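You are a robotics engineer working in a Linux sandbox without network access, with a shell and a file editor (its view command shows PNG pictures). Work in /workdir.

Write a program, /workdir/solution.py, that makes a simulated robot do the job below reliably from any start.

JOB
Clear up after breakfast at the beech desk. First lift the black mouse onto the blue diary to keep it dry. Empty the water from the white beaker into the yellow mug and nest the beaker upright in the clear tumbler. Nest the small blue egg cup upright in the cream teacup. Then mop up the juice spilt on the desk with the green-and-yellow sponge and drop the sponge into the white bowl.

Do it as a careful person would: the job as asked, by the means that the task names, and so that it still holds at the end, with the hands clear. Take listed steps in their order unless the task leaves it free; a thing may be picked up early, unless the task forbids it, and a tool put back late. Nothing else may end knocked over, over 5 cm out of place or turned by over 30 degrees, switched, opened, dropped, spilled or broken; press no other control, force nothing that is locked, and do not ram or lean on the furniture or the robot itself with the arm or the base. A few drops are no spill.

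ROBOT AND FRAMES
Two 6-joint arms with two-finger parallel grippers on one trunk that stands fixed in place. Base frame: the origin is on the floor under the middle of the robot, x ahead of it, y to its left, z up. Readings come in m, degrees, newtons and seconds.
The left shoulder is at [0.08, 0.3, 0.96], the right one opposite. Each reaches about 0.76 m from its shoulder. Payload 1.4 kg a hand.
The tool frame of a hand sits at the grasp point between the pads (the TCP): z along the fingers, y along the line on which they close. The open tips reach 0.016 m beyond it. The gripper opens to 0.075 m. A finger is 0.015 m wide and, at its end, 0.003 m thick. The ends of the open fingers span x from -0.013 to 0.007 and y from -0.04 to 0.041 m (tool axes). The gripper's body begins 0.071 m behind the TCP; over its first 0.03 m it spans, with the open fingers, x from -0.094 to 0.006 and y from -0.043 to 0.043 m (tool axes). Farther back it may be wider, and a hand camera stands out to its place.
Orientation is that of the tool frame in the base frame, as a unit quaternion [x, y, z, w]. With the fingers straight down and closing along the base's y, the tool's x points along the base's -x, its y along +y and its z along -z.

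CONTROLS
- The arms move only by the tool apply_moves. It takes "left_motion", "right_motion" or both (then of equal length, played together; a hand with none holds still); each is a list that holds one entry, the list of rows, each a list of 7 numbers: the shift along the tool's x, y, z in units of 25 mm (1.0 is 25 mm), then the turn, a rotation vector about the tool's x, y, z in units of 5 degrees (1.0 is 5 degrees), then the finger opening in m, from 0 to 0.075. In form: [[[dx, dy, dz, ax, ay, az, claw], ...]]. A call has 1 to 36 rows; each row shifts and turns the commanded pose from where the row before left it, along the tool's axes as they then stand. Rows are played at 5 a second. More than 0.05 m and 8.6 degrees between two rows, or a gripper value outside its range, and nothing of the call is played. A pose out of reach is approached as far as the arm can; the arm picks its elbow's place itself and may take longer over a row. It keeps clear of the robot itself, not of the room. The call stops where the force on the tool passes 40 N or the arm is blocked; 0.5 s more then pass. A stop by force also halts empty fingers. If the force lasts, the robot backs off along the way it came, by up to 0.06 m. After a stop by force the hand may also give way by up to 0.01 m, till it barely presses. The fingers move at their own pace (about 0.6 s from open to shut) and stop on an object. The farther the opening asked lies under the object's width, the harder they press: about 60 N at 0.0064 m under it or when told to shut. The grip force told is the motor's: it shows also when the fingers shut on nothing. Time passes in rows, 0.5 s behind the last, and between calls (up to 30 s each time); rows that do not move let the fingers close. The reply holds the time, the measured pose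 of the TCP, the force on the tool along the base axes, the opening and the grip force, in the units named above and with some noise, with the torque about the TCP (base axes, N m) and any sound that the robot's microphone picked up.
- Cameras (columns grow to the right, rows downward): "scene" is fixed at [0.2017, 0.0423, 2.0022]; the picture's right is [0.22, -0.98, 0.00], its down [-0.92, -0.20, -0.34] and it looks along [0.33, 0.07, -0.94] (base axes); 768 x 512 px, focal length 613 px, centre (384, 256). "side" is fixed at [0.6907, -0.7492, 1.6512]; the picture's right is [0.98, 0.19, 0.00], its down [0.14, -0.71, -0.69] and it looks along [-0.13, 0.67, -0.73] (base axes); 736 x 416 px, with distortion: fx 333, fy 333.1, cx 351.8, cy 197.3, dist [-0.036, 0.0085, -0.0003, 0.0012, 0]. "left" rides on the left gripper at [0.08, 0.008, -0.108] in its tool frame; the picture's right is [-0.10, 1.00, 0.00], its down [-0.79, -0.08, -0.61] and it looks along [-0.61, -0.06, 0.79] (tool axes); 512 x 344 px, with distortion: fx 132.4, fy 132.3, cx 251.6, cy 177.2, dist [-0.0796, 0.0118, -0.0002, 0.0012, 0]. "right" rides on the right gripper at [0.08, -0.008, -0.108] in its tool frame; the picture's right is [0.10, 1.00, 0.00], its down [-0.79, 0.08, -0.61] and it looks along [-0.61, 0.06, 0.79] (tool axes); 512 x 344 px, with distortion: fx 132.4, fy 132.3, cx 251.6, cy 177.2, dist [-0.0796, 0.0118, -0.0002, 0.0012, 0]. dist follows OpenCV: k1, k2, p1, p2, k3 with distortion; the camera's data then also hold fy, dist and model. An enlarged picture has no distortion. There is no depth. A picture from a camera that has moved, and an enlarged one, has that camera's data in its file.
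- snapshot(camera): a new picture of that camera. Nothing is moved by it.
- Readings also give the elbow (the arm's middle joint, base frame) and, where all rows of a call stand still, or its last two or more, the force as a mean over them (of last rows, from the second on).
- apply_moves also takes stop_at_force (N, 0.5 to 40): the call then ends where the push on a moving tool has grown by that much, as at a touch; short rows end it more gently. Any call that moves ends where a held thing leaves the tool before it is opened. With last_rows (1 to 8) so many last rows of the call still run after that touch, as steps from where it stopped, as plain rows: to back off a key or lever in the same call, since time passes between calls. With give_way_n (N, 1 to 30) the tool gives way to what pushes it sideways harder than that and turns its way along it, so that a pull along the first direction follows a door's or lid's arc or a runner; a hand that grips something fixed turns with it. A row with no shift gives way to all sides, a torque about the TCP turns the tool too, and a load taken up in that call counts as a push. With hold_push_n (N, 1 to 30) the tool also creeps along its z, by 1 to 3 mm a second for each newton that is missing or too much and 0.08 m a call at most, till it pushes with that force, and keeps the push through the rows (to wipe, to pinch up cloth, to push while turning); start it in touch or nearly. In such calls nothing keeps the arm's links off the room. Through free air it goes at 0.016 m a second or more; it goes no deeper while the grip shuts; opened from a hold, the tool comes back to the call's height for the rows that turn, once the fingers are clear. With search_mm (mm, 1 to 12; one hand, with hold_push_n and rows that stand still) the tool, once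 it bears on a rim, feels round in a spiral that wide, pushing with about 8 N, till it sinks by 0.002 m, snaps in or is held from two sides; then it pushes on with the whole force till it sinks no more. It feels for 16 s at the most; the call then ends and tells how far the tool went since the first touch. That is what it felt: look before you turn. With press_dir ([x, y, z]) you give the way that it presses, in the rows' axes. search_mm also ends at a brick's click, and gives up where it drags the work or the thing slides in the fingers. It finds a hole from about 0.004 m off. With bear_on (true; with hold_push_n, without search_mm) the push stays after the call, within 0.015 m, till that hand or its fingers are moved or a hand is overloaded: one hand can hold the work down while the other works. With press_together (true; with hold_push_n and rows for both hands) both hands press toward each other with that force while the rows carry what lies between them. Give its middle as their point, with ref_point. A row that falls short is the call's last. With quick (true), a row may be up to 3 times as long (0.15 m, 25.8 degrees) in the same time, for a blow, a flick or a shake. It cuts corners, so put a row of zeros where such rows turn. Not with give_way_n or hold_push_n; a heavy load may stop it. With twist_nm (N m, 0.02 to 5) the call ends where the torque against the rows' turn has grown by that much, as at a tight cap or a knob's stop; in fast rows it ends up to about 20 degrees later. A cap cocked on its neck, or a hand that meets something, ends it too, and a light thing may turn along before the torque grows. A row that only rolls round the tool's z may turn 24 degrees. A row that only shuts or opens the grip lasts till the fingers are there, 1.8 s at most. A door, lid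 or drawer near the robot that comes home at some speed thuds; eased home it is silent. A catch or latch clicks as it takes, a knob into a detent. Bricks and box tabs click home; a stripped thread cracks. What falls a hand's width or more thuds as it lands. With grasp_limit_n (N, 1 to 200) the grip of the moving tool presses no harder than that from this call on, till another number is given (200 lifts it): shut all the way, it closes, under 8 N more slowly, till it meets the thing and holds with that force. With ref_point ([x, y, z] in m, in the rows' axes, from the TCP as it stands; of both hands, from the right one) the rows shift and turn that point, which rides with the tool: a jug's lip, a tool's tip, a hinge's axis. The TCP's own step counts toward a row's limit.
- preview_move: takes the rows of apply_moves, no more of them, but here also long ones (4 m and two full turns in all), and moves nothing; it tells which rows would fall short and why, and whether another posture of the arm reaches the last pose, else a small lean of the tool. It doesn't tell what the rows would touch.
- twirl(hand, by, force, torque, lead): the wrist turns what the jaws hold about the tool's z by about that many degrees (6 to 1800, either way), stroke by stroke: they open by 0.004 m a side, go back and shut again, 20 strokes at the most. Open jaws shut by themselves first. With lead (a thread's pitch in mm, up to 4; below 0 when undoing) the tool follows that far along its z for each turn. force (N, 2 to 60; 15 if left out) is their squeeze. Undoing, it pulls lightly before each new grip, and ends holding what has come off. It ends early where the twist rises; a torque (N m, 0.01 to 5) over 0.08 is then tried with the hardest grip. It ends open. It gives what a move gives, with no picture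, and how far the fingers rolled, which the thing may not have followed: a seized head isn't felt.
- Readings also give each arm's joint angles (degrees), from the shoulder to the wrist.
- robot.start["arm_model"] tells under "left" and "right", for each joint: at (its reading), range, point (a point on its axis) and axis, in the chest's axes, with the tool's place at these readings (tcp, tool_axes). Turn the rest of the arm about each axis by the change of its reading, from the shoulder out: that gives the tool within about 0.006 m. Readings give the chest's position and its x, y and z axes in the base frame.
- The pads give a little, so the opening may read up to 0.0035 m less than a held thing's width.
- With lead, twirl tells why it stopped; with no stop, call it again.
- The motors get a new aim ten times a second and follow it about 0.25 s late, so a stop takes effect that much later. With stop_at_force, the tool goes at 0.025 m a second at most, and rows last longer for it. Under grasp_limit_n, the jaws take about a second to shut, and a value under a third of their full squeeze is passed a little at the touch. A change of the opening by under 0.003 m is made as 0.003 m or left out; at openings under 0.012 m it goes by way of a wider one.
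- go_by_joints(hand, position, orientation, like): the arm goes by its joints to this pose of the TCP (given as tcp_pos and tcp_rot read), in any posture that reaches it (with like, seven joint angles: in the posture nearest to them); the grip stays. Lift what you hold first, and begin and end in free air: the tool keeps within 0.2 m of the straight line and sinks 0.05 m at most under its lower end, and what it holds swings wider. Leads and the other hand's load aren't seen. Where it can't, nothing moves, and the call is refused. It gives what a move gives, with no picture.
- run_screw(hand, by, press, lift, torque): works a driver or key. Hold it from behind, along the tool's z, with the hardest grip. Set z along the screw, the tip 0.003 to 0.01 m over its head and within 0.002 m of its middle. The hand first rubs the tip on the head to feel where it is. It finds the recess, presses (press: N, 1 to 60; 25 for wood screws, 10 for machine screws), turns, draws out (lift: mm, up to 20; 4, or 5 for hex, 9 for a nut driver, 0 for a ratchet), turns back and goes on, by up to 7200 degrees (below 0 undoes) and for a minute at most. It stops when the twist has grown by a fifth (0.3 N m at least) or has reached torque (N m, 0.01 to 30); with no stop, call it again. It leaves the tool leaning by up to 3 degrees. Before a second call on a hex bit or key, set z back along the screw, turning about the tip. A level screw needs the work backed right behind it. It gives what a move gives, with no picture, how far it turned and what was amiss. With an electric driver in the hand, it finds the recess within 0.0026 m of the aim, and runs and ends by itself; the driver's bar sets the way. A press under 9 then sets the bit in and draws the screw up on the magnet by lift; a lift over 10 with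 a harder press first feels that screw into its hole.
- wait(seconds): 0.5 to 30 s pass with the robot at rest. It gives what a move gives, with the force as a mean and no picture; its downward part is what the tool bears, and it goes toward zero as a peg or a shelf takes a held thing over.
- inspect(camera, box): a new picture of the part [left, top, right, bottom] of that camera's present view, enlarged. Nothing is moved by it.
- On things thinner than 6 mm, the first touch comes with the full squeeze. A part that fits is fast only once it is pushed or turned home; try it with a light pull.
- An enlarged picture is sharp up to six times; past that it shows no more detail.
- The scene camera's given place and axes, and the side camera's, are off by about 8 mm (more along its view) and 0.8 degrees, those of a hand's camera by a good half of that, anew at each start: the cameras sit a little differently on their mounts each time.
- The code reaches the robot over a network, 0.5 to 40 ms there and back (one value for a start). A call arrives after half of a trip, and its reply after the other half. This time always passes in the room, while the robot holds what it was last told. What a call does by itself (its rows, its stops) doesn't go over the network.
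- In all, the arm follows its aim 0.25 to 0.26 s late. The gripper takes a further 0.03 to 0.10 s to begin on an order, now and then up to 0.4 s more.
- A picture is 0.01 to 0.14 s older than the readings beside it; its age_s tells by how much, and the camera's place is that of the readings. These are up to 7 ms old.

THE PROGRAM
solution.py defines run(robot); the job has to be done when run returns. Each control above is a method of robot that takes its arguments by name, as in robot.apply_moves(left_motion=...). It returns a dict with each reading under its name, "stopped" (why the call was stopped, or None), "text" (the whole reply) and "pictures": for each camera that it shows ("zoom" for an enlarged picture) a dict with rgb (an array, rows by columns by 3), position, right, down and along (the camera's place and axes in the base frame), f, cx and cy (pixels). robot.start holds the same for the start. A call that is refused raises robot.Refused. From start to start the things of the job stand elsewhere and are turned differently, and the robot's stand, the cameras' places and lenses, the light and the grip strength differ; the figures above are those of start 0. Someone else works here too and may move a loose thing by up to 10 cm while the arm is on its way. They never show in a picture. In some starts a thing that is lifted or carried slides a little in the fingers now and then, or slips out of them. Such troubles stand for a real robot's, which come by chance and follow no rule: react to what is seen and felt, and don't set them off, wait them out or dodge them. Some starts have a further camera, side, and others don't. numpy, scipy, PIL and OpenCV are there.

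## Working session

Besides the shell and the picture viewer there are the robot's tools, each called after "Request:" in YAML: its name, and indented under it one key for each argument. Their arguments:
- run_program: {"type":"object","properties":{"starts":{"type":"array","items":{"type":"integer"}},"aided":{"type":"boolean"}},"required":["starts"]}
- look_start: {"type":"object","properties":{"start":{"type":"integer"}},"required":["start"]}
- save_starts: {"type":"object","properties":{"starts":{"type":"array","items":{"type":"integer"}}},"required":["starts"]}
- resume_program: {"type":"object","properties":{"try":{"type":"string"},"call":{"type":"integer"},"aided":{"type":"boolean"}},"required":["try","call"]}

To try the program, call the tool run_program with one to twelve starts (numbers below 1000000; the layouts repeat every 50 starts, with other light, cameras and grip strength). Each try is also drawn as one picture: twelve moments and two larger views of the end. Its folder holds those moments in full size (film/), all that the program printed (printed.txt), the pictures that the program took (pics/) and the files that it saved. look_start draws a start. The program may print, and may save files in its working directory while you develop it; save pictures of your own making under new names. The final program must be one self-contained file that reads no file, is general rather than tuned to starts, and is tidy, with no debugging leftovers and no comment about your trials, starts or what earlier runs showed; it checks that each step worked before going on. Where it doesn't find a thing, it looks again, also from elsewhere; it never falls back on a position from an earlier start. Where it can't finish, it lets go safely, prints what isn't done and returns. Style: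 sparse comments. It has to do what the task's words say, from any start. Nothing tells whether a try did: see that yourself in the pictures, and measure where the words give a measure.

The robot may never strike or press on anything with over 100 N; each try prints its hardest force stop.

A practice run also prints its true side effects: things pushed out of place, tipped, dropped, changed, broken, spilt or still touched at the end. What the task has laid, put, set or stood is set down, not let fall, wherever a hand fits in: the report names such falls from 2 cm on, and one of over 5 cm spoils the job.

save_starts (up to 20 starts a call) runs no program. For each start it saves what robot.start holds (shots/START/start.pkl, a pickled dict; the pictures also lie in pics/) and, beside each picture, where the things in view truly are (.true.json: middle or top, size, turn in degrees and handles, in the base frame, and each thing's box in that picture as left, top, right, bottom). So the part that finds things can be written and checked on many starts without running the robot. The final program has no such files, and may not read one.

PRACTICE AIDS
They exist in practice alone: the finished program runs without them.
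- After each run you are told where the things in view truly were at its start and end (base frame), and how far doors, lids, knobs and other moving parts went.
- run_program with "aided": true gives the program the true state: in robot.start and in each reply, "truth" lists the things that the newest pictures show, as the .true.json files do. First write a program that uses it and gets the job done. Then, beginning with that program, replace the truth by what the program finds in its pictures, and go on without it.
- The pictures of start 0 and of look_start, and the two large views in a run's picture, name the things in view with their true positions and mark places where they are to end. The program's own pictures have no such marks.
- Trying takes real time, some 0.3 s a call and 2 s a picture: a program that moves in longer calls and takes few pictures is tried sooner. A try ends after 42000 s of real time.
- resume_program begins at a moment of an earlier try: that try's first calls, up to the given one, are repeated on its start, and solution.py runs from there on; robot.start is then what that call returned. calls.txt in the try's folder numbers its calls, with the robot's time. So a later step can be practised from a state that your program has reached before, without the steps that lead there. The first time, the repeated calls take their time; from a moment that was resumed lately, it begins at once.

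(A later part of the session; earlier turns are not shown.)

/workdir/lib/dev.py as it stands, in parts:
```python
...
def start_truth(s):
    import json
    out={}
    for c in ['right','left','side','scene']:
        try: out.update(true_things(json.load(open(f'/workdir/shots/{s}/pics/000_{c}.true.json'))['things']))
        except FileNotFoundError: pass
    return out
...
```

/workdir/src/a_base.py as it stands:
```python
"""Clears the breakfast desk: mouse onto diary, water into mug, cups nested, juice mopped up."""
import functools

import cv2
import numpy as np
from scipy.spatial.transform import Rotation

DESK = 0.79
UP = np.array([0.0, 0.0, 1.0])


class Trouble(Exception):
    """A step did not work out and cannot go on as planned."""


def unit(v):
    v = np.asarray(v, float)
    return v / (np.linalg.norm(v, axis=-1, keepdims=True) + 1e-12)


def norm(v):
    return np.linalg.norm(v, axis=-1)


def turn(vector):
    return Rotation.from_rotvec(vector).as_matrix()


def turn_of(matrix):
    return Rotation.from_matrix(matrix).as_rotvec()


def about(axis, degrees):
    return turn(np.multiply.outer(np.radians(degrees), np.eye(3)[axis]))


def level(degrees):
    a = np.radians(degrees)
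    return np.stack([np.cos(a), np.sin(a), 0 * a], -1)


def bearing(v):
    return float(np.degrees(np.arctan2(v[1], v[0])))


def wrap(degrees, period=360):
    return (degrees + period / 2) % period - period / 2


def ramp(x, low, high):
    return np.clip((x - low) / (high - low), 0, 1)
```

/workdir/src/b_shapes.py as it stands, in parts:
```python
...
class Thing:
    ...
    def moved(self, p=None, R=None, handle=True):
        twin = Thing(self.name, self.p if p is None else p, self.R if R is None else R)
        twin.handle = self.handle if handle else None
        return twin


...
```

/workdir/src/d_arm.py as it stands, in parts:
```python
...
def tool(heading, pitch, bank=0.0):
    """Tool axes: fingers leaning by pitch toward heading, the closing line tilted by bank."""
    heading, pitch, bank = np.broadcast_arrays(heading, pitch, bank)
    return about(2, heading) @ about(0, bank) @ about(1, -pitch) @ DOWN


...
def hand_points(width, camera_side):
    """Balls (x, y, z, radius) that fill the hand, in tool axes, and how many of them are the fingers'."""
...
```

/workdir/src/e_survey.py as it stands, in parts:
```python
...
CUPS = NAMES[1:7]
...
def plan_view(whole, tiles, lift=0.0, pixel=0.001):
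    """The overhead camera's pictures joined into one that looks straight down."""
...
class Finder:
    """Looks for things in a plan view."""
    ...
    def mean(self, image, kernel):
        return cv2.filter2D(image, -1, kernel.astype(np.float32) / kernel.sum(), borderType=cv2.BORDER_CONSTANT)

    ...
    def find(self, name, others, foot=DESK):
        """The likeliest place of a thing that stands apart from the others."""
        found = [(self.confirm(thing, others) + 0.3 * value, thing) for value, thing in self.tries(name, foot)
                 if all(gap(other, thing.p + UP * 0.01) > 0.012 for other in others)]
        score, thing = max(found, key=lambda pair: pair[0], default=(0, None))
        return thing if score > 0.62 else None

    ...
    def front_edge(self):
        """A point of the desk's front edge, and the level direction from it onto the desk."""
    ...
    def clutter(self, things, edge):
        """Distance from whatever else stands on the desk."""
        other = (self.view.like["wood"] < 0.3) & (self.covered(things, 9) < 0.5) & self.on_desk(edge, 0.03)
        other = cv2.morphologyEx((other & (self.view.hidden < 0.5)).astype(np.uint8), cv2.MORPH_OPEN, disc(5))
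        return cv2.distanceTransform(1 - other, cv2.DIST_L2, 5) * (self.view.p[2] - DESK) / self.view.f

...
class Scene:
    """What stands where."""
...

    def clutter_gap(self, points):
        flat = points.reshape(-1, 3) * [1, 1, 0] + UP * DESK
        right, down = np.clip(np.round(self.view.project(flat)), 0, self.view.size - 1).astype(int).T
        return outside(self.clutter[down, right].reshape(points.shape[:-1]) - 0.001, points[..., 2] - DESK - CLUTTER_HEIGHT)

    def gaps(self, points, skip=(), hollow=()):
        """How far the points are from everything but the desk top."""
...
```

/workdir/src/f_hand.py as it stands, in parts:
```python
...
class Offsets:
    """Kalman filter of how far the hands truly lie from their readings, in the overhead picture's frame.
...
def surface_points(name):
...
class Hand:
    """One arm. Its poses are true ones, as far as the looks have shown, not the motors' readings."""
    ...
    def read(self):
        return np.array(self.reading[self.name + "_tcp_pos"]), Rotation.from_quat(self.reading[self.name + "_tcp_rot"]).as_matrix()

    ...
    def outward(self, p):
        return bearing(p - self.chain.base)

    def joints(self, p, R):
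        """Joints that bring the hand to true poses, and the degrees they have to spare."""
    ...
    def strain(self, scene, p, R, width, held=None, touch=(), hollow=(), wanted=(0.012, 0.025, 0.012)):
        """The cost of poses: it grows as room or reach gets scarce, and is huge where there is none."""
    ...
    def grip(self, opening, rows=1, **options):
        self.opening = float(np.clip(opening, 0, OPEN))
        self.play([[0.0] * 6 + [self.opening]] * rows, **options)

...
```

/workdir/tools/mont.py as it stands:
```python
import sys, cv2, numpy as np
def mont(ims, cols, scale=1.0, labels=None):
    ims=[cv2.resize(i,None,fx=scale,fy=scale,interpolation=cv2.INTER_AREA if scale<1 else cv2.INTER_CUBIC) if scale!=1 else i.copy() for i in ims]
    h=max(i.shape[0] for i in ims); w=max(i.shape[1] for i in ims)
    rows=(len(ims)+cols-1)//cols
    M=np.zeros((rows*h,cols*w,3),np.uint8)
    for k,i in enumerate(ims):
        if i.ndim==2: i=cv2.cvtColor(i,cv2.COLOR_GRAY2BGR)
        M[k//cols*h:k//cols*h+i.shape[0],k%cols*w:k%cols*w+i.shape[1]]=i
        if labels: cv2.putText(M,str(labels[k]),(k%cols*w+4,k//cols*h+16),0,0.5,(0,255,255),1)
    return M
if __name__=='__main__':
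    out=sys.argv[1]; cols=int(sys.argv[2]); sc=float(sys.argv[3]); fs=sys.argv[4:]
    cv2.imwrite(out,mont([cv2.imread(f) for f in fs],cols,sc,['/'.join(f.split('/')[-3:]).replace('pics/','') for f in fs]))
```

View /workdir/view/a.png

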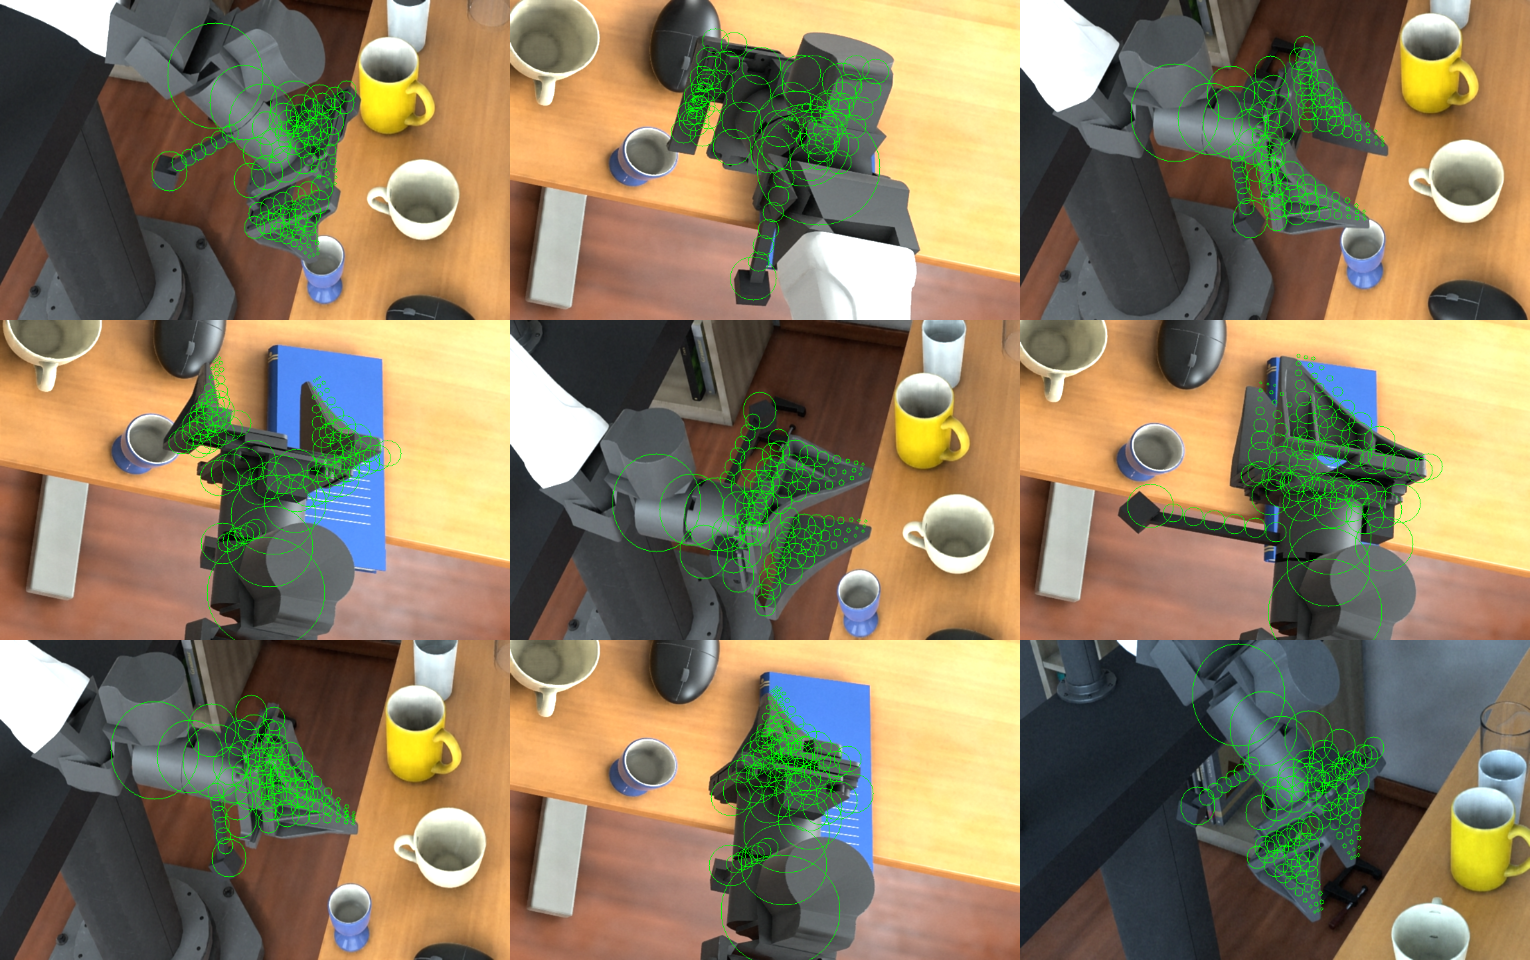

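```bash
cd /workdir; cat > src/g_plan.py <<'EOF'


# ---------------------------------------------------------------- planning

GRIP_HEIGHT = {"mouse": 0.024, "beaker": 0.081, "egg cup": 0.051, "sponge": 0.024}
GRIP_WIDTH = {"mouse": 0.064, "beaker": 0.063, "egg cup": 0.048, "sponge": 0.05}
FLOOR = {"diary": 0.02, "tumbler": 0.012, "teacup": 0.007, "bowl": 0.008}
HOVER = 0.05
TILTS = np.array([0, 15, 30, 45, 60, 75, 90, 106.0])
LIP_SHORT = np.array([0.05, 0.03, 0.019, 0.014, 0.013, 0.012, 0.011, 0.01])
LIP_HIGH = np.array([0.035, 0.05, 0.046, 0.034, 0.025, 0.02, 0.018, 0.018])


def grid(*axes):
    return [a.ravel() for a in np.meshgrid(*axes, indexing="ij")]


def tip_drop(R, width=OPEN):
    """How far the fingers reach below the TCP."""
    balls, fingers = hand_points(width, 1)
    return np.max(balls[:fingers, 3] - R[..., 2, :] @ balls[:fingers, :3].T, -1)


def in_hand(thing, p, R):
    axes = about(2, bearing(np.cross(R[:, 1], UP))) if thing.name in CUPS else thing.R
    return thing.moved(R.T @ (thing.p - p), R.T @ axes)


def hand_pose(held, p, R):
    """The tool's poses that put the held thing at these poses."""
    axes = R @ held.R.T
    return p - axes @ held.p, axes


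def grips(hand, scene, thing):
    """Ways to take a thing from above, the easiest of each lean: cost, place of the TCP, tool axes."""
    if thing.name in CUPS:
        pitch, bank, heading = grid(np.arange(5, 76, 5.0), [0.0], hand.outward(thing.p) + np.arange(-84, 85, 7))
        cost = 0.5 * ((heading - hand.outward(thing.p)) / 60) ** 2
    else:
        slack = (-12, -6, 0, 6, 12) if thing.name == "sponge" else (-5, 0, 5)
        pitch, bank, flip, skew = grid(np.arange(-20, 66, 5.0), np.arange(-15, 16, 5.0), [0, 180], slack)
        heading = thing.yaw + flip + skew
        cost = 4 * (bank / 15) ** 2 + (skew / slack[0]) ** 2
    R = tool(heading, pitch, bank)
    p = thing.p + UP * np.maximum(GRIP_HEIGHT[thing.name], tip_drop(R) + 0.005)[:, None]
    width = min(OPEN, GRIP_WIDTH[thing.name] + (0.02 if thing.name in CUPS else 1))
    for lift, weight in ((HOVER, 0.5), (0, 1), (HOVER / 2, 0.5)):
        ok = cost < NO
        cost[ok] += weight * hand.strain(scene, p[ok] + UP * lift, R[ok], width, touch=[thing.name])
    best = {}
    for k in np.argsort(cost):
        if cost[k] < NO / 2:
            best.setdefault((pitch[k], bank[k]), (float(cost[k]), p[k], R[k]))
    return list(best.values())


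def placing(hand, scene, held, host):
    """The easiest way to stand the held thing on or in its host: cost, and the tool's poses over it and there."""
    spot = host.p + UP * FLOOR[host.name]
    shifts = [0.0]
    if host.name == "diary":
        shifts = np.arange(-0.02, 0.051, 0.01)
    yaw, short, shift = grid(np.arange(0, 360, 6.0), np.arange(0, 0.0161, 0.002) if host.name in CUPS else [0.0], shifts)
    along = host.R[:, 0] * np.sign(host.R[:, 0] @ scene.edge[1])
    spots = spot + along * shift[:, None]
    p, R = hand_pose(held, spots + UP * short[:, None], about(2, yaw))
    lift = host.top[2] + 0.02 - spot[2] - short
    cost = 6 * (short / 0.015) ** 2 + ((shift - 0.015 * (host.name == "diary")) / 0.04) ** 2
    cost += 0.5 * (wrap(np.degrees(np.arctan2(-R[:, 0, 1], R[:, 1, 1])) - hand.outward(spot)) / 60) ** 2
    if host.name == "diary":
        cost += 6 * np.sin(np.radians(yaw - host.yaw)) ** 2
    width = GRIP_WIDTH[held.name]
    ok = cost < NO
    cost += 0.5 * hand.strain(scene, p + UP * lift[:, None], R, width, held)
    ok = cost < NO / 2
    if ok.any():
        cost[ok] += hand.strain(scene, p[ok], R[ok], min(width + 0.006, OPEN), hollow=[host.name], wanted=(0.004, 0.02, 1))
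    k = np.argmin(cost)
    return float(cost[k]), (p[k] + UP * lift[k], R[k]), (p[k], R[k]), float(short[k])


def pour_poses(held, mug, toward, lip, extra):
    """The tool's poses as the beaker tips toward a heading over a point of its rim, which stays by the mug."""
    toward, lip = np.asarray(toward)[..., None], np.asarray(lip)[..., None]
    R = about(2, toward) @ about(1, TILTS) @ about(2, -lip)
    spot = mug.top - level(toward) * LIP_SHORT[:, None] + UP * (LIP_HIGH + extra)[..., None]
    rim = level(lip) * held.radius + UP * held.height
    return hand_pose(held, spot - (R @ rim[..., None])[..., 0], R)


def pouring(hand, scene, held, mug):
    """The easiest way to empty the held beaker into the mug: cost, and the arguments for pour_poses."""
    toward, lip = grid(np.arange(0, 360, 10.0), LIPS)
    ok = hand.joints(*pour_poses(held, mug, toward, lip, 0))[1].min(1) > 0
    if not ok.any():
        return NO, None
    toward, lip, extras = toward[ok], lip[ok], np.array([0, 0.008, 0.016, 0.026, 0.04, 0.06])
    costs = np.array([hand.strain(scene, *pour_poses(held, mug, toward, lip, extra), GRIP_WIDTH["beaker"], held,
                                  wanted=(0.012, 0.018, 0.008)) + (extra / np.where(TILTS > 20, 0.025, 0.06)) ** 2
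                      for extra in extras])
    total = costs.min(0).mean(1) + costs.min(0).max(1) + 3 * ((np.abs(lip) - 70) / 40) ** 2
    k = np.argmin(total)
    return float(total[k]), (toward[k], lip[k], extras[costs[:, k].argmin(0)])


LIPS = np.r_[-120:-29:10, 30:121:10]


def best_grip(hand, scene, thing, later):
    """The grip that is easiest together with what comes later: cost, place of the TCP, tool axes."""
    best = NO / 2, None, None
    others = scene.without(thing.name)
    for cost, p, R in grips(hand, scene, thing):
        if cost < best[0]:
            cost += later(hand, others, in_hand(thing, p, R))
            best = min(best, (cost, p, R), key=lambda grip: grip[0])
    return best
EOF
python3 - <<'EOF'
s=open('/workdir/src/e_survey.py').read()
s=s.replace('''    def clutter_gap(self''','''    def without(self, name):
        rest = copy.copy(self)
        rest.things = {other: thing for other, thing in self.things.items() if other != name}
        return rest

    def clutter_gap(self''')
open('/workdir/src/e_survey.py','w').write(s)
s=open('/workdir/src/a_base.py').read()
s=s.replace('import functools\n','import copy\nimport functools\n')
open('/workdir/src/a_base.py','w').write(s)
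EOF
cat >> lib/dev.py <<'EOF'
def fake(s):
    "scene + hands from a saved start (truth for things, start snapshot for clutter)"
    st=pickle.load(open(f'/workdir/shots/{s}/start.pkl','rb')); T=start_truth(s)
    sc=Scene(); sc.things=T; v=plan_view(st['pictures']['scene'],[]); F=Finder(v)
    found=[t for t in (F.find(n,[]) for n in ('mug','teacup','mouse','beaker','sponge')) if t and norm(t.p-T[t.name].p)<0.05]
    v.p=v.p+np.median([T[t.name].p-t.p for t in found],0)
    sc.view=v; sc.edge=F.front_edge(); sc.clutter=F.clutter([t.moved() for t in T.values()],(sc.edge[0]+[0.19,0,0],sc.edge[1]))
    O=Offsets(); rb=types.SimpleNamespace(start=st)
    return sc,Hand(rb,'left',O),Hand(rb,'right',O)
def hpb(R):
    h=np.degrees(np.arctan2(-R[0,1],R[1,1])); L=about(2,-h)@R@DOWN; return h,np.degrees(np.arctan2(-L[0,2],L[0,0])),np.degrees(np.arcsin(R[2,1]))
EOF
cat > /tmp/pl.py <<'EOF'
import sys; sys.path.insert(0,'lib'); from dev import *
import time
for s in range(int(sys.argv[1]),int(sys.argv[2])):
    sc,L,Rr=fake(s); T=sc.things; line='%2d'%s; t0=time.time()
    for n,host,H in (('mouse','diary',Rr),('beaker','tumbler',L),('egg cup','teacup',Rr),('sponge','bowl',L)):
        def later(h,o,held): return placing(h,o,held,T[host])[0]+(pouring(h,o,held,T['mug'])[0] if n=='beaker' else 0)
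        c,p,R=best_grip(H,sc,T[n],later)
        if p is None: line+=' | %s NONE(%d) r%.2f y%4.0f '%(n[:3],len(grips(H,sc,T[n])),norm((T[n].p-H.chain.base)[:2]),wrap(T[n].yaw-H.outward(T[n].p),180)); continue
        h,pi,b=hpb(R); held=in_hand(T[n],p,R); pc=placing(H,sc.without(n),held,T[host])
        line+=' | %s %4.1f h%3.0f p%2.0f'%(n[:3],c,h-H.outward(p),pi)+(' b%3.0f'%b if n in('mouse','sponge') else ' s%2.0f'%(pc[3]*1000))
        if n=='beaker': a=pouring(H,sc.without(n),held,T['mug']); line+=' pour %4.1f t%3.0f l%4.0f e%2.0f'%(a[0],a[1][0],a[1][1],a[1][2][3:].max()*1000)
    print(line,'%.0fs'%(time.time()-t0))
EOF
(python3 /tmp/pl.py 0 20 > /tmp/a.txt 2>&1 & python3 /tmp/pl.py 20 40 > /tmp/b.txt 2>&1; wait); cat /tmp/a.txt /tmp/b.txt
```

```text
Traceback (most recent call last):
  File "/tmp/pl.py", line 7, in <module>
    c,p,R=best_grip(H,sc,T[n],later)
          ~~~~~~~~~^^^^^^^^^^^^^^^^^
  File "/tmp/built_2413.py", line 1157, in best_grip
    cost += later(hand, others, in_hand(thing, p, R))
            ~~~~~^^^^^^^^^^^^^^^^^^^^^^^^^^^^^^^^^^^^
  File "/tmp/pl.py", line 6, in later
    def later(h,o,held): return placing(h,o,held,T[host])[0]+(pouring(h,o,held,T['mug'])[0] if n=='beaker' else 0)
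                                                              ~~~~~~~^^^^^^^^^^^^^^^^^^^
  File "/tmp/built_2413.py", line 1136, in pouring
    ok = hand.joints(*pour_poses(held, mug, toward, lip, 0))[1].min(1) > 0
                      ~~~~~~~~~~^^^^^^^^^^^^^^^^^^^^^^^^^^^
  File "/tmp/built_2413.py", line 1127, in pour_poses
    R = about(2, toward) @ about(1, TILTS) @ about(2, -lip)
        ~~~~~^^^^^^^^^^^
  File "/tmp/built_2413.py", line 35, in about
    return turn(np.multiply.outer(np.radians(degrees), np.eye(3)[axis]))
  File "/tmp/built_2413.py", line 27, in turn
    return Rotation.from_rotvec(vector).as_matrix()
           ~~~~~~~~~~~~~~~~~~~~^^^^^^^^
  File "scipy/spatial/transform/_rotation.pyx", line 1280, in scipy.spatial.transform._rotation.Rotation.from_rotvec
ValueError: Expected `rot_vec` to have shape (3,) or (N, 3), got (720, 1, 3)
Traceback (most recent call last):
  File "/tmp/pl.py", line 7, in <module>
    c,p,R=best_grip(H,sc,T[n],later)
          ~~~~~~~~~^^^^^^^^^^^^^^^^^
  File "/tmp/built_2414.py", line 1157, in best_grip
    cost += later(hand, others, in_hand(thing, p, R))
            ~~~~~^^^^^^^^^^^^^^^^^^^^^^^^^^^^^^^^^^^^
  File "/tmp/pl.py", line 6, in later
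    def later(h,o,held): return placing(h,o,held,T[host])[0]+(pouring(h,o,held,T['mug'])[0] if n=='beaker' else 0)
                                                              ~~~~~~~^^^^^^^^^^^^^^^^^^^
  File "/tmp/built_2414.py", line 1136, in pouring
    ok = hand.joints(*pour_poses(held, mug, toward, lip, 0))[1].min(1) > 0
                      ~~~~~~~~~~^^^^^^^^^^^^^^^^^^^^^^^^^^^
  File "/tmp/built_2414.py", line 1127, in pour_poses
    R = about(2, toward) @ about(1, TILTS) @ about(2, -lip)
        ~~~~~^^^^^^^^^^^
  File "/tmp/built_2414.py", line 35, in about
    return turn(np.multiply.outer(np.radians(degrees), np.eye(3)[axis]))
  File "/tmp/built_2414.py", line 27, in turn
    return Rotation.from_rotvec(vector).as_matrix()
           ~~~~~~~~~~~~~~~~~~~~^^^^^^^^
  File "scipy/spatial/transform/_rotation.pyx", line 1280, in scipy.spatial.transform._rotation.Rotation.from_rotvec
ValueError: Expected `rot_vec` to have shape (3,) or (N, 3), got (720, 1, 3)
```

```bash
cd /workdir; python3 - <<'EOF'
s=open('/workdir/src/a_base.py').read()
s=s.replace('''    return turn(np.multiply.outer(np.radians(degrees), np.eye(3)[axis]))''','''    a, i, j = np.radians(degrees), (axis + 1) % 3, (axis + 2) % 3
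    R = np.zeros(np.shape(a) + (3, 3))
    R[..., axis, axis] = 1
    R[..., i, i] = R[..., j, j] = np.cos(a)
    R[..., j, i], R[..., i, j] = np.sin(a), -np.sin(a)
    return R''')
open('/workdir/src/a_base.py','w').write(s)
EOF
export OMP_NUM_THREADS=1; (python3 /tmp/pl.py 0 20 > /tmp/a.txt 2>&1 & python3 /tmp/pl.py 20 40 > /tmp/b.txt 2>&1; wait); cat /tmp/a.txt /tmp/b.txt | tail -42
```

```text
 0 | mou  7.5 h  0 p40 b 10 | bea  4.1 h  0 p75 s12 pour  0.2 t240 l -60 e 0 | egg  0.0 h  0 p40 s 0 | spo NONE(0) r0.67 y -71  2s
 1 | mou NONE(0) r0.63 y -83  | bea  4.1 h 14 p75 s12 pour  0.3 t270 l -70 e 8 | egg  0.0 h  0 p50 s 0 | spo NONE(0) r0.66 y  86  2s
 2 | mou NONE(0) r0.65 y  87  | bea  6.1 h  0 p65 s14 pour  0.3 t 50 l  60 e 8 | egg  0.0 h  0 p40 s 0 | spo NONE(0) r0.69 y  74  2s
 3 | mou  0.1 h-21 p45 b  0 | bea  5.0 h 28 p70 s12 pour  0.3 t 40 l  60 e 8 | egg  0.0 h -0 p30 s 0 | spo  1.7 h-11 p40 b  0 2s
 4 | mou  0.1 h 26 p40 b  0 | bea  7.4 h 28 p65 s14 pour  0.3 t 50 l  60 e 8 | egg  0.0 h  0 p40 s 0 | spo 14.7 h -1 p55 b  0 2s
 5 | mou  0.2 h  8 p45 b  0 | bea  4.8 h-14 p70 s12 pour  0.3 t 30 l  60 e 8 | egg  0.0 h  0 p40 s 0 | spo  0.7 h-28 p35 b  0 3s
 6 | mou  1.3 h 24 p30 b  0 | bea 10.5 h-14 p55 s16 pour  0.9 t 80 l  60 e16 | egg  0.0 h  0 p25 s 0 | spo NONE(0) r0.65 y -79  2s
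 7 | mou  0.5 h -4 p45 b  5 | bea  8.2 h-14 p55 s16 pour  0.7 t230 l -60 e16 | egg  0.0 h  7 p40 s 0 | spo NONE(0) r0.60 y -86  1s
 8 | mou  1.6 h 15 p30 b  0 | bea  5.4 h-49 p70 s12 pour  0.3 t 30 l  60 e 8 | egg  0.0 h  0 p45 s 0 | spo  3.1 h -6 p45 b  0 2s
 9 | mou  8.0 h-82 p25 b 15 | bea  5.7 h 14 p70 s12 pour  0.3 t 30 l  60 e 8 | egg  0.0 h  0 p30 s 0 | spo  1.8 h 21 p40 b  0 2s
10 | mou NONE(0) r0.63 y -56  | bea 13.7 h-21 p70 s12 pour  1.9 t240 l -80 e16 | egg  0.0 h  0 p30 s 0 | spo 16.8 h 32 p50 b-10 1s
11 | mou NONE(0) r0.58 y  83  | bea  5.2 h-49 p70 s12 pour  0.3 t 20 l  60 e 8 | egg  0.0 h -0 p35 s 0 | spo 10.3 h 29 p25 b-15 2s
12 | mou  1.1 h  6 p30 b  0 | bea  8.0 h-28 p60 s14 pour  0.7 t 70 l  60 e16 | egg  0.0 h  0 p40 s 0 | spo  2.3 h  4 p40 b  0 2s
13 | mou  2.9 h-16 p25 b 10 | bea  4.1 h  0 p75 s12 pour  0.3 t 40 l  70 e 8 | egg  0.0 h  0 p40 s 0 | spo 12.2 h-106 p 0 b 15 2s
14 | mou  5.2 h 73 p40 b-15 | bea  5.1 h-49 p70 s12 pour  0.3 t 40 l  60 e 8 | egg  0.0 h  0 p40 s 0 | spo NONE(0) r0.65 y  73  2s
15 | mou NONE(0) r0.63 y   5  | bea  5.0 h  0 p70 s12 pour  0.4 t 50 l  60 e 8 | egg  0.0 h  0 p35 s 0 | spo 29.1 h 60 p50 b-15 1s
16 | mou  1.2 h-15 p25 b  5 | bea  4.8 h -7 p70 s12 pour  0.3 t220 l -60 e 8 | egg  0.0 h -0 p35 s 0 | spo  3.1 h -6 p45 b  0 2s
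17 | mou  0.5 h 25 p40 b -5 | bea  6.4 h 56 p70 s12 pour  1.2 t 60 l  80 e16 | egg  0.0 h  0 p40 s 0 | spo 20.8 h 42 p50 b-15 1s
18 | mou  4.7 h  1 p30 b-10 | bea  4.8 h 14 p70 s12 pour  0.3 t 50 l  60 e 8 | egg  0.0 h -0 p25 s 0 | spo NONE(1) r0.64 y -75  2s
19 | mou  0.9 h -1 p25 b  5 | bea  6.0 h-42 p70 s12 pour  0.3 t290 l -60 e 8 | egg  0.0 h  0 p40 s 0 | spo  4.1 h-24 p45 b  0 3s
20 | mou  0.8 h  5 p25 b  0 | bea  7.0 h  0 p60 s14 pour  0.6 t 30 l  60 e16 | egg  0.0 h  0 p30 s 0 | spo NONE(3) r0.58 y  78  2s
21 | mou  0.5 h-54 p25 b  5 | bea  7.5 h-35 p60 s14 pour  0.6 t 40 l  60 e16 | egg  0.0 h  0 p30 s 0 | spo  1.7 h -6 p40 b  0 2s
22 | mou 10.2 h -0 p35 b 10 | bea  7.2 h -7 p60 s14 pour  0.6 t 40 l  60 e16 | egg  0.0 h  0 p35 s 0 | spo  5.7 h -4 p50 b  0 1s
23 | mou NONE(0) r0.66 y  84  | bea  4.3 h 35 p75 s12 pour  0.3 t230 l -70 e 8 | egg  0.0 h  0 p25 s 0 | spo NONE(0) r0.71 y -90  2s
24 | mou  0.1 h  6 p45 b  0 | bea  4.1 h -0 p75 s12 pour  0.2 t240 l -60 e 0 | egg  0.0 h  0 p35 s 0 | spo  3.2 h  4 p40 b  0 1s
25 | mou  0.9 h -5 p25 b  0 | bea  4.1 h  0 p75 s12 pour  0.2 t 40 l  60 e 0 | egg  0.0 h  0 p30 s 0 | spo  1.4 h -0 p35 b  0 2s
26 | mou  6.2 h-72 p50 b 10 | bea  5.0 h-42 p70 s12 pour  0.3 t 50 l  60 e 8 | egg  0.0 h  0 p25 s 0 | spo NONE(0) r0.65 y -75  2s
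27 | mou  1.4 h-13 p25 b  5 | bea  5.4 h-21 p70 s12 pour  0.3 t 30 l  60 e 8 | egg  0.0 h  0 p40 s 0 | spo  3.4 h -4 p40 b  0 3s
28 | mou  2.2 h-12 p25 b  5 | bea  4.9 h 28 p70 s12 pour  0.3 t 20 l  60 e 8 | egg  0.0 h  0 p35 s 0 | spo  9.0 h 49 p50 b  0 3s
29 | mou  0.1 h  6 p30 b  0 | bea  7.4 h  0 p60 s14 pour  0.6 t 60 l  60 e16 | egg  0.0 h  0 p45 s 0 | spo  2.7 h  1 p40 b  0 2s
30 | mou  4.7 h-75 p30 b 15 | bea  4.9 h 28 p70 s12 pour  0.3 t230 l -60 e 8 | egg  0.0 h  0 p30 s 0 | spo 20.2 h 67 p50 b-15 2s
31 | mou NONE(0) r0.62 y -15  | bea  6.9 h-49 p70 s12 pour  0.5 t250 l -70 e16 | egg  0.0 h  0 p45 s 0 | spo NONE(0) r0.64 y  66  1s
32 | mou  0.6 h -4 p25 b  5 | bea  4.8 h  0 p70 s12 pour  0.3 t 60 l  60 e 8 | egg  0.0 h  0 p30 s 0 | spo  4.8 h  2 p45 b  0 2s
33 | mou  0.6 h  1 p30 b  5 | bea  7.6 h-14 p60 s14 pour  0.7 t 20 l  70 e16 | egg  0.0 h  0 p35 s 0 | spo  1.7 h -3 p40 b  0 2s
34 | mou  0.6 h  3 p45 b  5 | bea  5.4 h 21 p70 s12 pour  0.3 t 40 l  60 e 8 | egg  0.0 h -0 p40 s 0 | spo  5.9 h 19 p50 b  0 1s
35 | mou NONE(0) r0.59 y -85  | bea  8.2 h  7 p55 s16 pour  0.7 t220 l -60 e16 | egg  0.0 h  0 p40 s 0 | spo  5.6 h  7 p50 b  0 2s
36 | mou  0.1 h  7 p25 b  0 | bea  6.8 h-21 p60 s14 pour  0.7 t210 l -70 e16 | egg  0.0 h  0 p30 s 0 | spo  2.1 h  7 p40 b  0 2s
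37 | mou NONE(0) r0.59 y -87  | bea 16.3 h 28 p55 s16 pour  0.7 t230 l -60 e16 | egg  0.0 h  0 p25 s 0 | spo NONE(0) r0.65 y -73  1s
38 | mou  0.1 h-34 p50 b  0 | bea  6.2 h-42 p70 s12 pour  0.3 t 30 l  60 e 8 | egg  0.0 h  0 p45 s 0 | spo  3.5 h-46 p45 b  0 3s
39 | mou NONE(0) r0.63 y  87  | bea NONE(7) r0.63 y -66  | egg  0.0 h  0 p25 s 0 | spo NONE(0) r0.67 y -89  1s
```

```bash
cd /workdir; python3 - <<'EOF'
s=open('/workdir/src/g_plan.py').read()
s=s.replace('''GRIP_HEIGHT = {"mouse": 0.024, "beaker": 0.081, "egg cup": 0.051, "sponge": 0.024}''','''TIP_HEIGHT = {"mouse": 0.008, "beaker": 0.07, "egg cup": 0.037, "sponge": 0.01}
GRIP_FORCE = {"mouse": 30, "beaker": 30, "egg cup": 20, "sponge": 12}''')
s=s.replace('''    p = thing.p + UP * np.maximum(GRIP_HEIGHT[thing.name], tip_drop(R) + 0.005)[:, None]
    width = min(OPEN, GRIP_WIDTH[thing.name] + (0.02 if thing.name in CUPS else 1))
''','''    p = thing.p + UP * (tip_drop(R) + TIP_HEIGHT[thing.name] - 0.003 * ramp(np.abs(bank), 0, 10))[:, None]
    cost += ((pitch - (55 if thing.name == "beaker" else 30)) / 20) ** 2
''')
s=s.replace('R[ok], width, touch=[thing.name])','R[ok], OPEN, touch=[thing.name])')
s=s.replace('def placing(hand, scene, held, host):','def placing(hand, scene, held, host, near=None):')
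s=s.replace('''    width = GRIP_WIDTH[held.name]
    ok = cost < NO
''','''    if near is not None:
        cost += 20 * norm(R[:, :, 1] - near[:, 1])
    width = GRIP_WIDTH[held.name]
''')
s=s.replace('HOVER = 0.05\n','HOVER = 0.055\n')
s+='''

def free_spots(scene, thing, spots, yaws):
    """How far the thing would keep from the others and from the desk's edge at these places."""
    points = spots[:, None] + surface_points(thing.name) @ about(2, yaws).swapaxes(1, 2)
    return np.minimum(scene.gaps(points, [thing.name]).min(1), (spots - scene.edge[0]) @ scene.edge[1] - 0.035)


def nudging(hand, scene, thing, later, to_beat):
    """A way to turn and draw a thing, pressed with the fingertips, to where it is easier to take.

    Returns the cost, the opening and the tool's poses.
    """
    others, outward = scene.without(thing.name), hand.outward(thing.p)
    crosswise = wrap(outward - thing.yaw, 180)
    twist, near, aside = grid(np.arange(-75, 76, 15.0), [0, 0.02, 0.04, 0.07], [-0.03, 0, 0.03])
    shift = level(outward + 90) * aside[:, None] - level(outward) * near[:, None]
    steps = np.linspace(0, 1, 5)
    room = np.array([free_spots(scene, thing, thing.p + shift * t, thing.yaw + twist * t) for t in steps])
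    tight = np.minimum(room[0], 0.012)
    cost = (twist / 60) ** 2 + norm(shift) / 0.05 + 8 * np.maximum(1 - room[1:].min(0) / 0.025, 0) ** 2
    cost[room[1:].min(0) < tight - 0.002] = NO
    guess = cost + (wrap(crosswise - twist, 180) / 30) ** 2 + norm((thing.p + shift - hand.chain.base)[:, :2]) / 0.02

    opening = PRESS_OPENING[thing.name]
    pitch, skew = grid(np.arange(10, 71, 5.0), np.arange(-180, 180, 7.5))
    R = tool(thing.yaw + skew, pitch)
    toe = 0.015 * R[:, :, 2] + 0.003 * R[:, :, 0]
    across = np.abs(np.cos(np.radians(skew)))
    top = thing.height - (0.004 if thing.name == "mouse" else 0)
    p = thing.p - toe * [1, 1, 0] + UP * (top + tip_drop(R))[:, None]
    start = 2 * hand.strain(scene, p + UP * 0.03, R, opening, touch=[thing.name]) + 6 * across ** 2 + ((pitch - 30) / 30) ** 2
    start[across > (0.75 if thing.name == "sponge" else 0.65)] = NO
    p, R, start = p[start < NO], R[start < NO], start[start < NO]

    best = to_beat, opening, None
    for k in np.argsort(guess)[:24] if len(p) else ():
        if cost[k] >= best[0]:
            continue
        turns = about(2, twist[k] * steps)
        places = thing.p + shift[k] * steps[:, None] + np.einsum("sij,nj->nsi", turns, p - thing.p)
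        axes = turns @ R[:, None]
        drag = start + hand.strain(others, places - UP * 0.004, axes, opening).max(1)
        i = np.argmin(drag)
        if cost[k] + drag[i] < best[0]:
            there = thing.moved(thing.p + shift[k], turns[-1] @ thing.R)
            total = cost[k] + drag[i] + best_grip(hand, others.adding(there), there, later)[0]
            if total < best[0]:
                best = total, opening, list(zip(places[i], axes[i]))
    return best


PRESS_OPENING = {"mouse": 0.06, "sponge": 0.055}
'''
open('/workdir/src/g_plan.py','w').write(s)
s=open('/workdir/src/e_survey.py').read()
s=s.replace('''    def clutter_gap(self''','''    def adding(self, thing):
        more = copy.copy(self)
        more.things = {**self.things, thing.name: thing}
        return more

    def clutter_gap(self''')
open('/workdir/src/e_survey.py','w').write(s)
EOF
cat > /tmp/pl2.py <<'EOF'
import sys; sys.path.insert(0,'lib'); from dev import *
import time
for s in range(int(sys.argv[1]),int(sys.argv[2])):
    sc,L,Rr=fake(s); T=sc.things; line=''; t0=time.time()
    for n,host,H in (('mouse','diary',Rr),('sponge','bowl',L)):
        def later(h,o,held): return placing(h,o,held,T[host])[0]
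        c,p,R=best_grip(H,sc,T[n],later)
        if c<7: continue
        c2,o,ps=nudging(H,sc,T[n],later,c)
        line+=' | %s %5.1f->%5.1f'%(n[:3],c,c2)
        if ps: h,pi,b=hpb(ps[0][1]); h2=hpb(ps[-1][1])[0]; line+=' h%4.0f tw%4.0f p%2.0f d%s'%(h-H.outward(ps[0][0]),wrap(h2-h),pi,((ps[-1][0]-ps[0][0])[:2]*1000).astype(int))
    if line: print(s,line,'%.0fs'%(time.time()-t0))
EOF
export OMP_NUM_THREADS=1; (python3 /tmp/pl2.py 0 20 > /tmp/a.txt 2>&1 & python3 /tmp/pl2.py 20 40 > /tmp/b.txt 2>&1; wait); cat /tmp/a.txt /tmp/b.txt | tail -42
```

```text
0  | mou   7.7->  4.5 h  48 tw  15 p50 d[-37  -1] | spo 500.0->  4.1 h   5 tw  45 p50 d[-65 -12] 2s
1  | mou 500.0->  5.0 h  -8 tw  45 p45 d[ 2 -6] | spo 500.0-> 20.3 h -11 tw  45 p45 d[-69  20] 1s
2  | mou 500.0-> 14.3 h  35 tw -45 p55 d[-22   4] | spo 500.0-> 11.9 h  -9 tw -30 p55 d[-67   5] 2s
4  | spo  17.1-> 17.1 0s
6  | spo 500.0->  3.8 h   3 tw  30 p45 d[-68  -4] 2s
7  | spo 500.0-> 23.2 h -19 tw  30 p35 d[-18  27] 1s
9  | mou   9.2->  1.7 h  11 tw -60 p30 d[-17   7] 1s
10  | mou 500.0->  2.8 h  27 tw  30 p50 d[-36  -1] | spo  16.8->  6.0 h  -9 tw -15 p50 d[-68 -28] 1s
11  | mou 500.0->  2.0 h   1 tw -45 p40 d[ 2 35] | spo  10.2->  1.4 h -42 tw -15 p40 d[-35  35] 2s
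13  | spo  14.2->  2.1 h  -4 tw -45 p30 d[-67  -7] 1s
14  | spo 500.0->  7.0 h  -2 tw -60 p55 d[-66  35] 1s
15  | mou 500.0->500.0 | spo  28.3->  2.9 h -29 tw -15 p50 d[-63  40] 1s
17  | spo  20.7->  6.7 h -27 tw -30 p55 d[-67  31] 2s
18  | spo  29.0->  3.7 h   8 tw  45 p45 d[-61 -44] 1s
20  | spo 500.0->  2.1 h -12 tw -45 p30 d[-36  34] 2s
22  | mou  10.5->  4.3 h  48 tw -30 p50 d[-2  4] 1s
23  | mou 500.0-> 22.3 h  32 tw -45 p50 d[-66 -34] | spo 500.0-> 16.6 h  15 tw -60 p60 d[-69  36] 1s
26  | mou   7.5->  2.4 h  -9 tw  45 p35 d[  2 -34] | spo 500.0->  2.8 h   7 tw  45 p45 d[-64 -16] 2s
28  | spo   8.7->  3.2 h -21 tw -30 p40 d[-66  34] 2s
30  | spo  26.5->  4.3 h  11 tw -45 p40 d[-37  36] 1s
31  | mou 500.0->  4.4 h  38 tw  15 p50 d[-37 -32] | spo 500.0->  2.4 h -25 tw -30 p45 d[-66   6] 2s
35  | mou 500.0->  1.5 h   5 tw  45 p35 d[-37  -7] 1s
37  | mou 500.0->  2.1 h  11 tw  45 p35 d[-37  -4] | spo 500.0->  3.8 h  -5 tw  30 p45 d[-69  25] 1s
39  | mou 500.0->  2.4 h   5 tw -45 p40 d[-68   0] | spo 500.0->  3.8 h  -6 tw  60 p50 d[-66  -4] 3s
```

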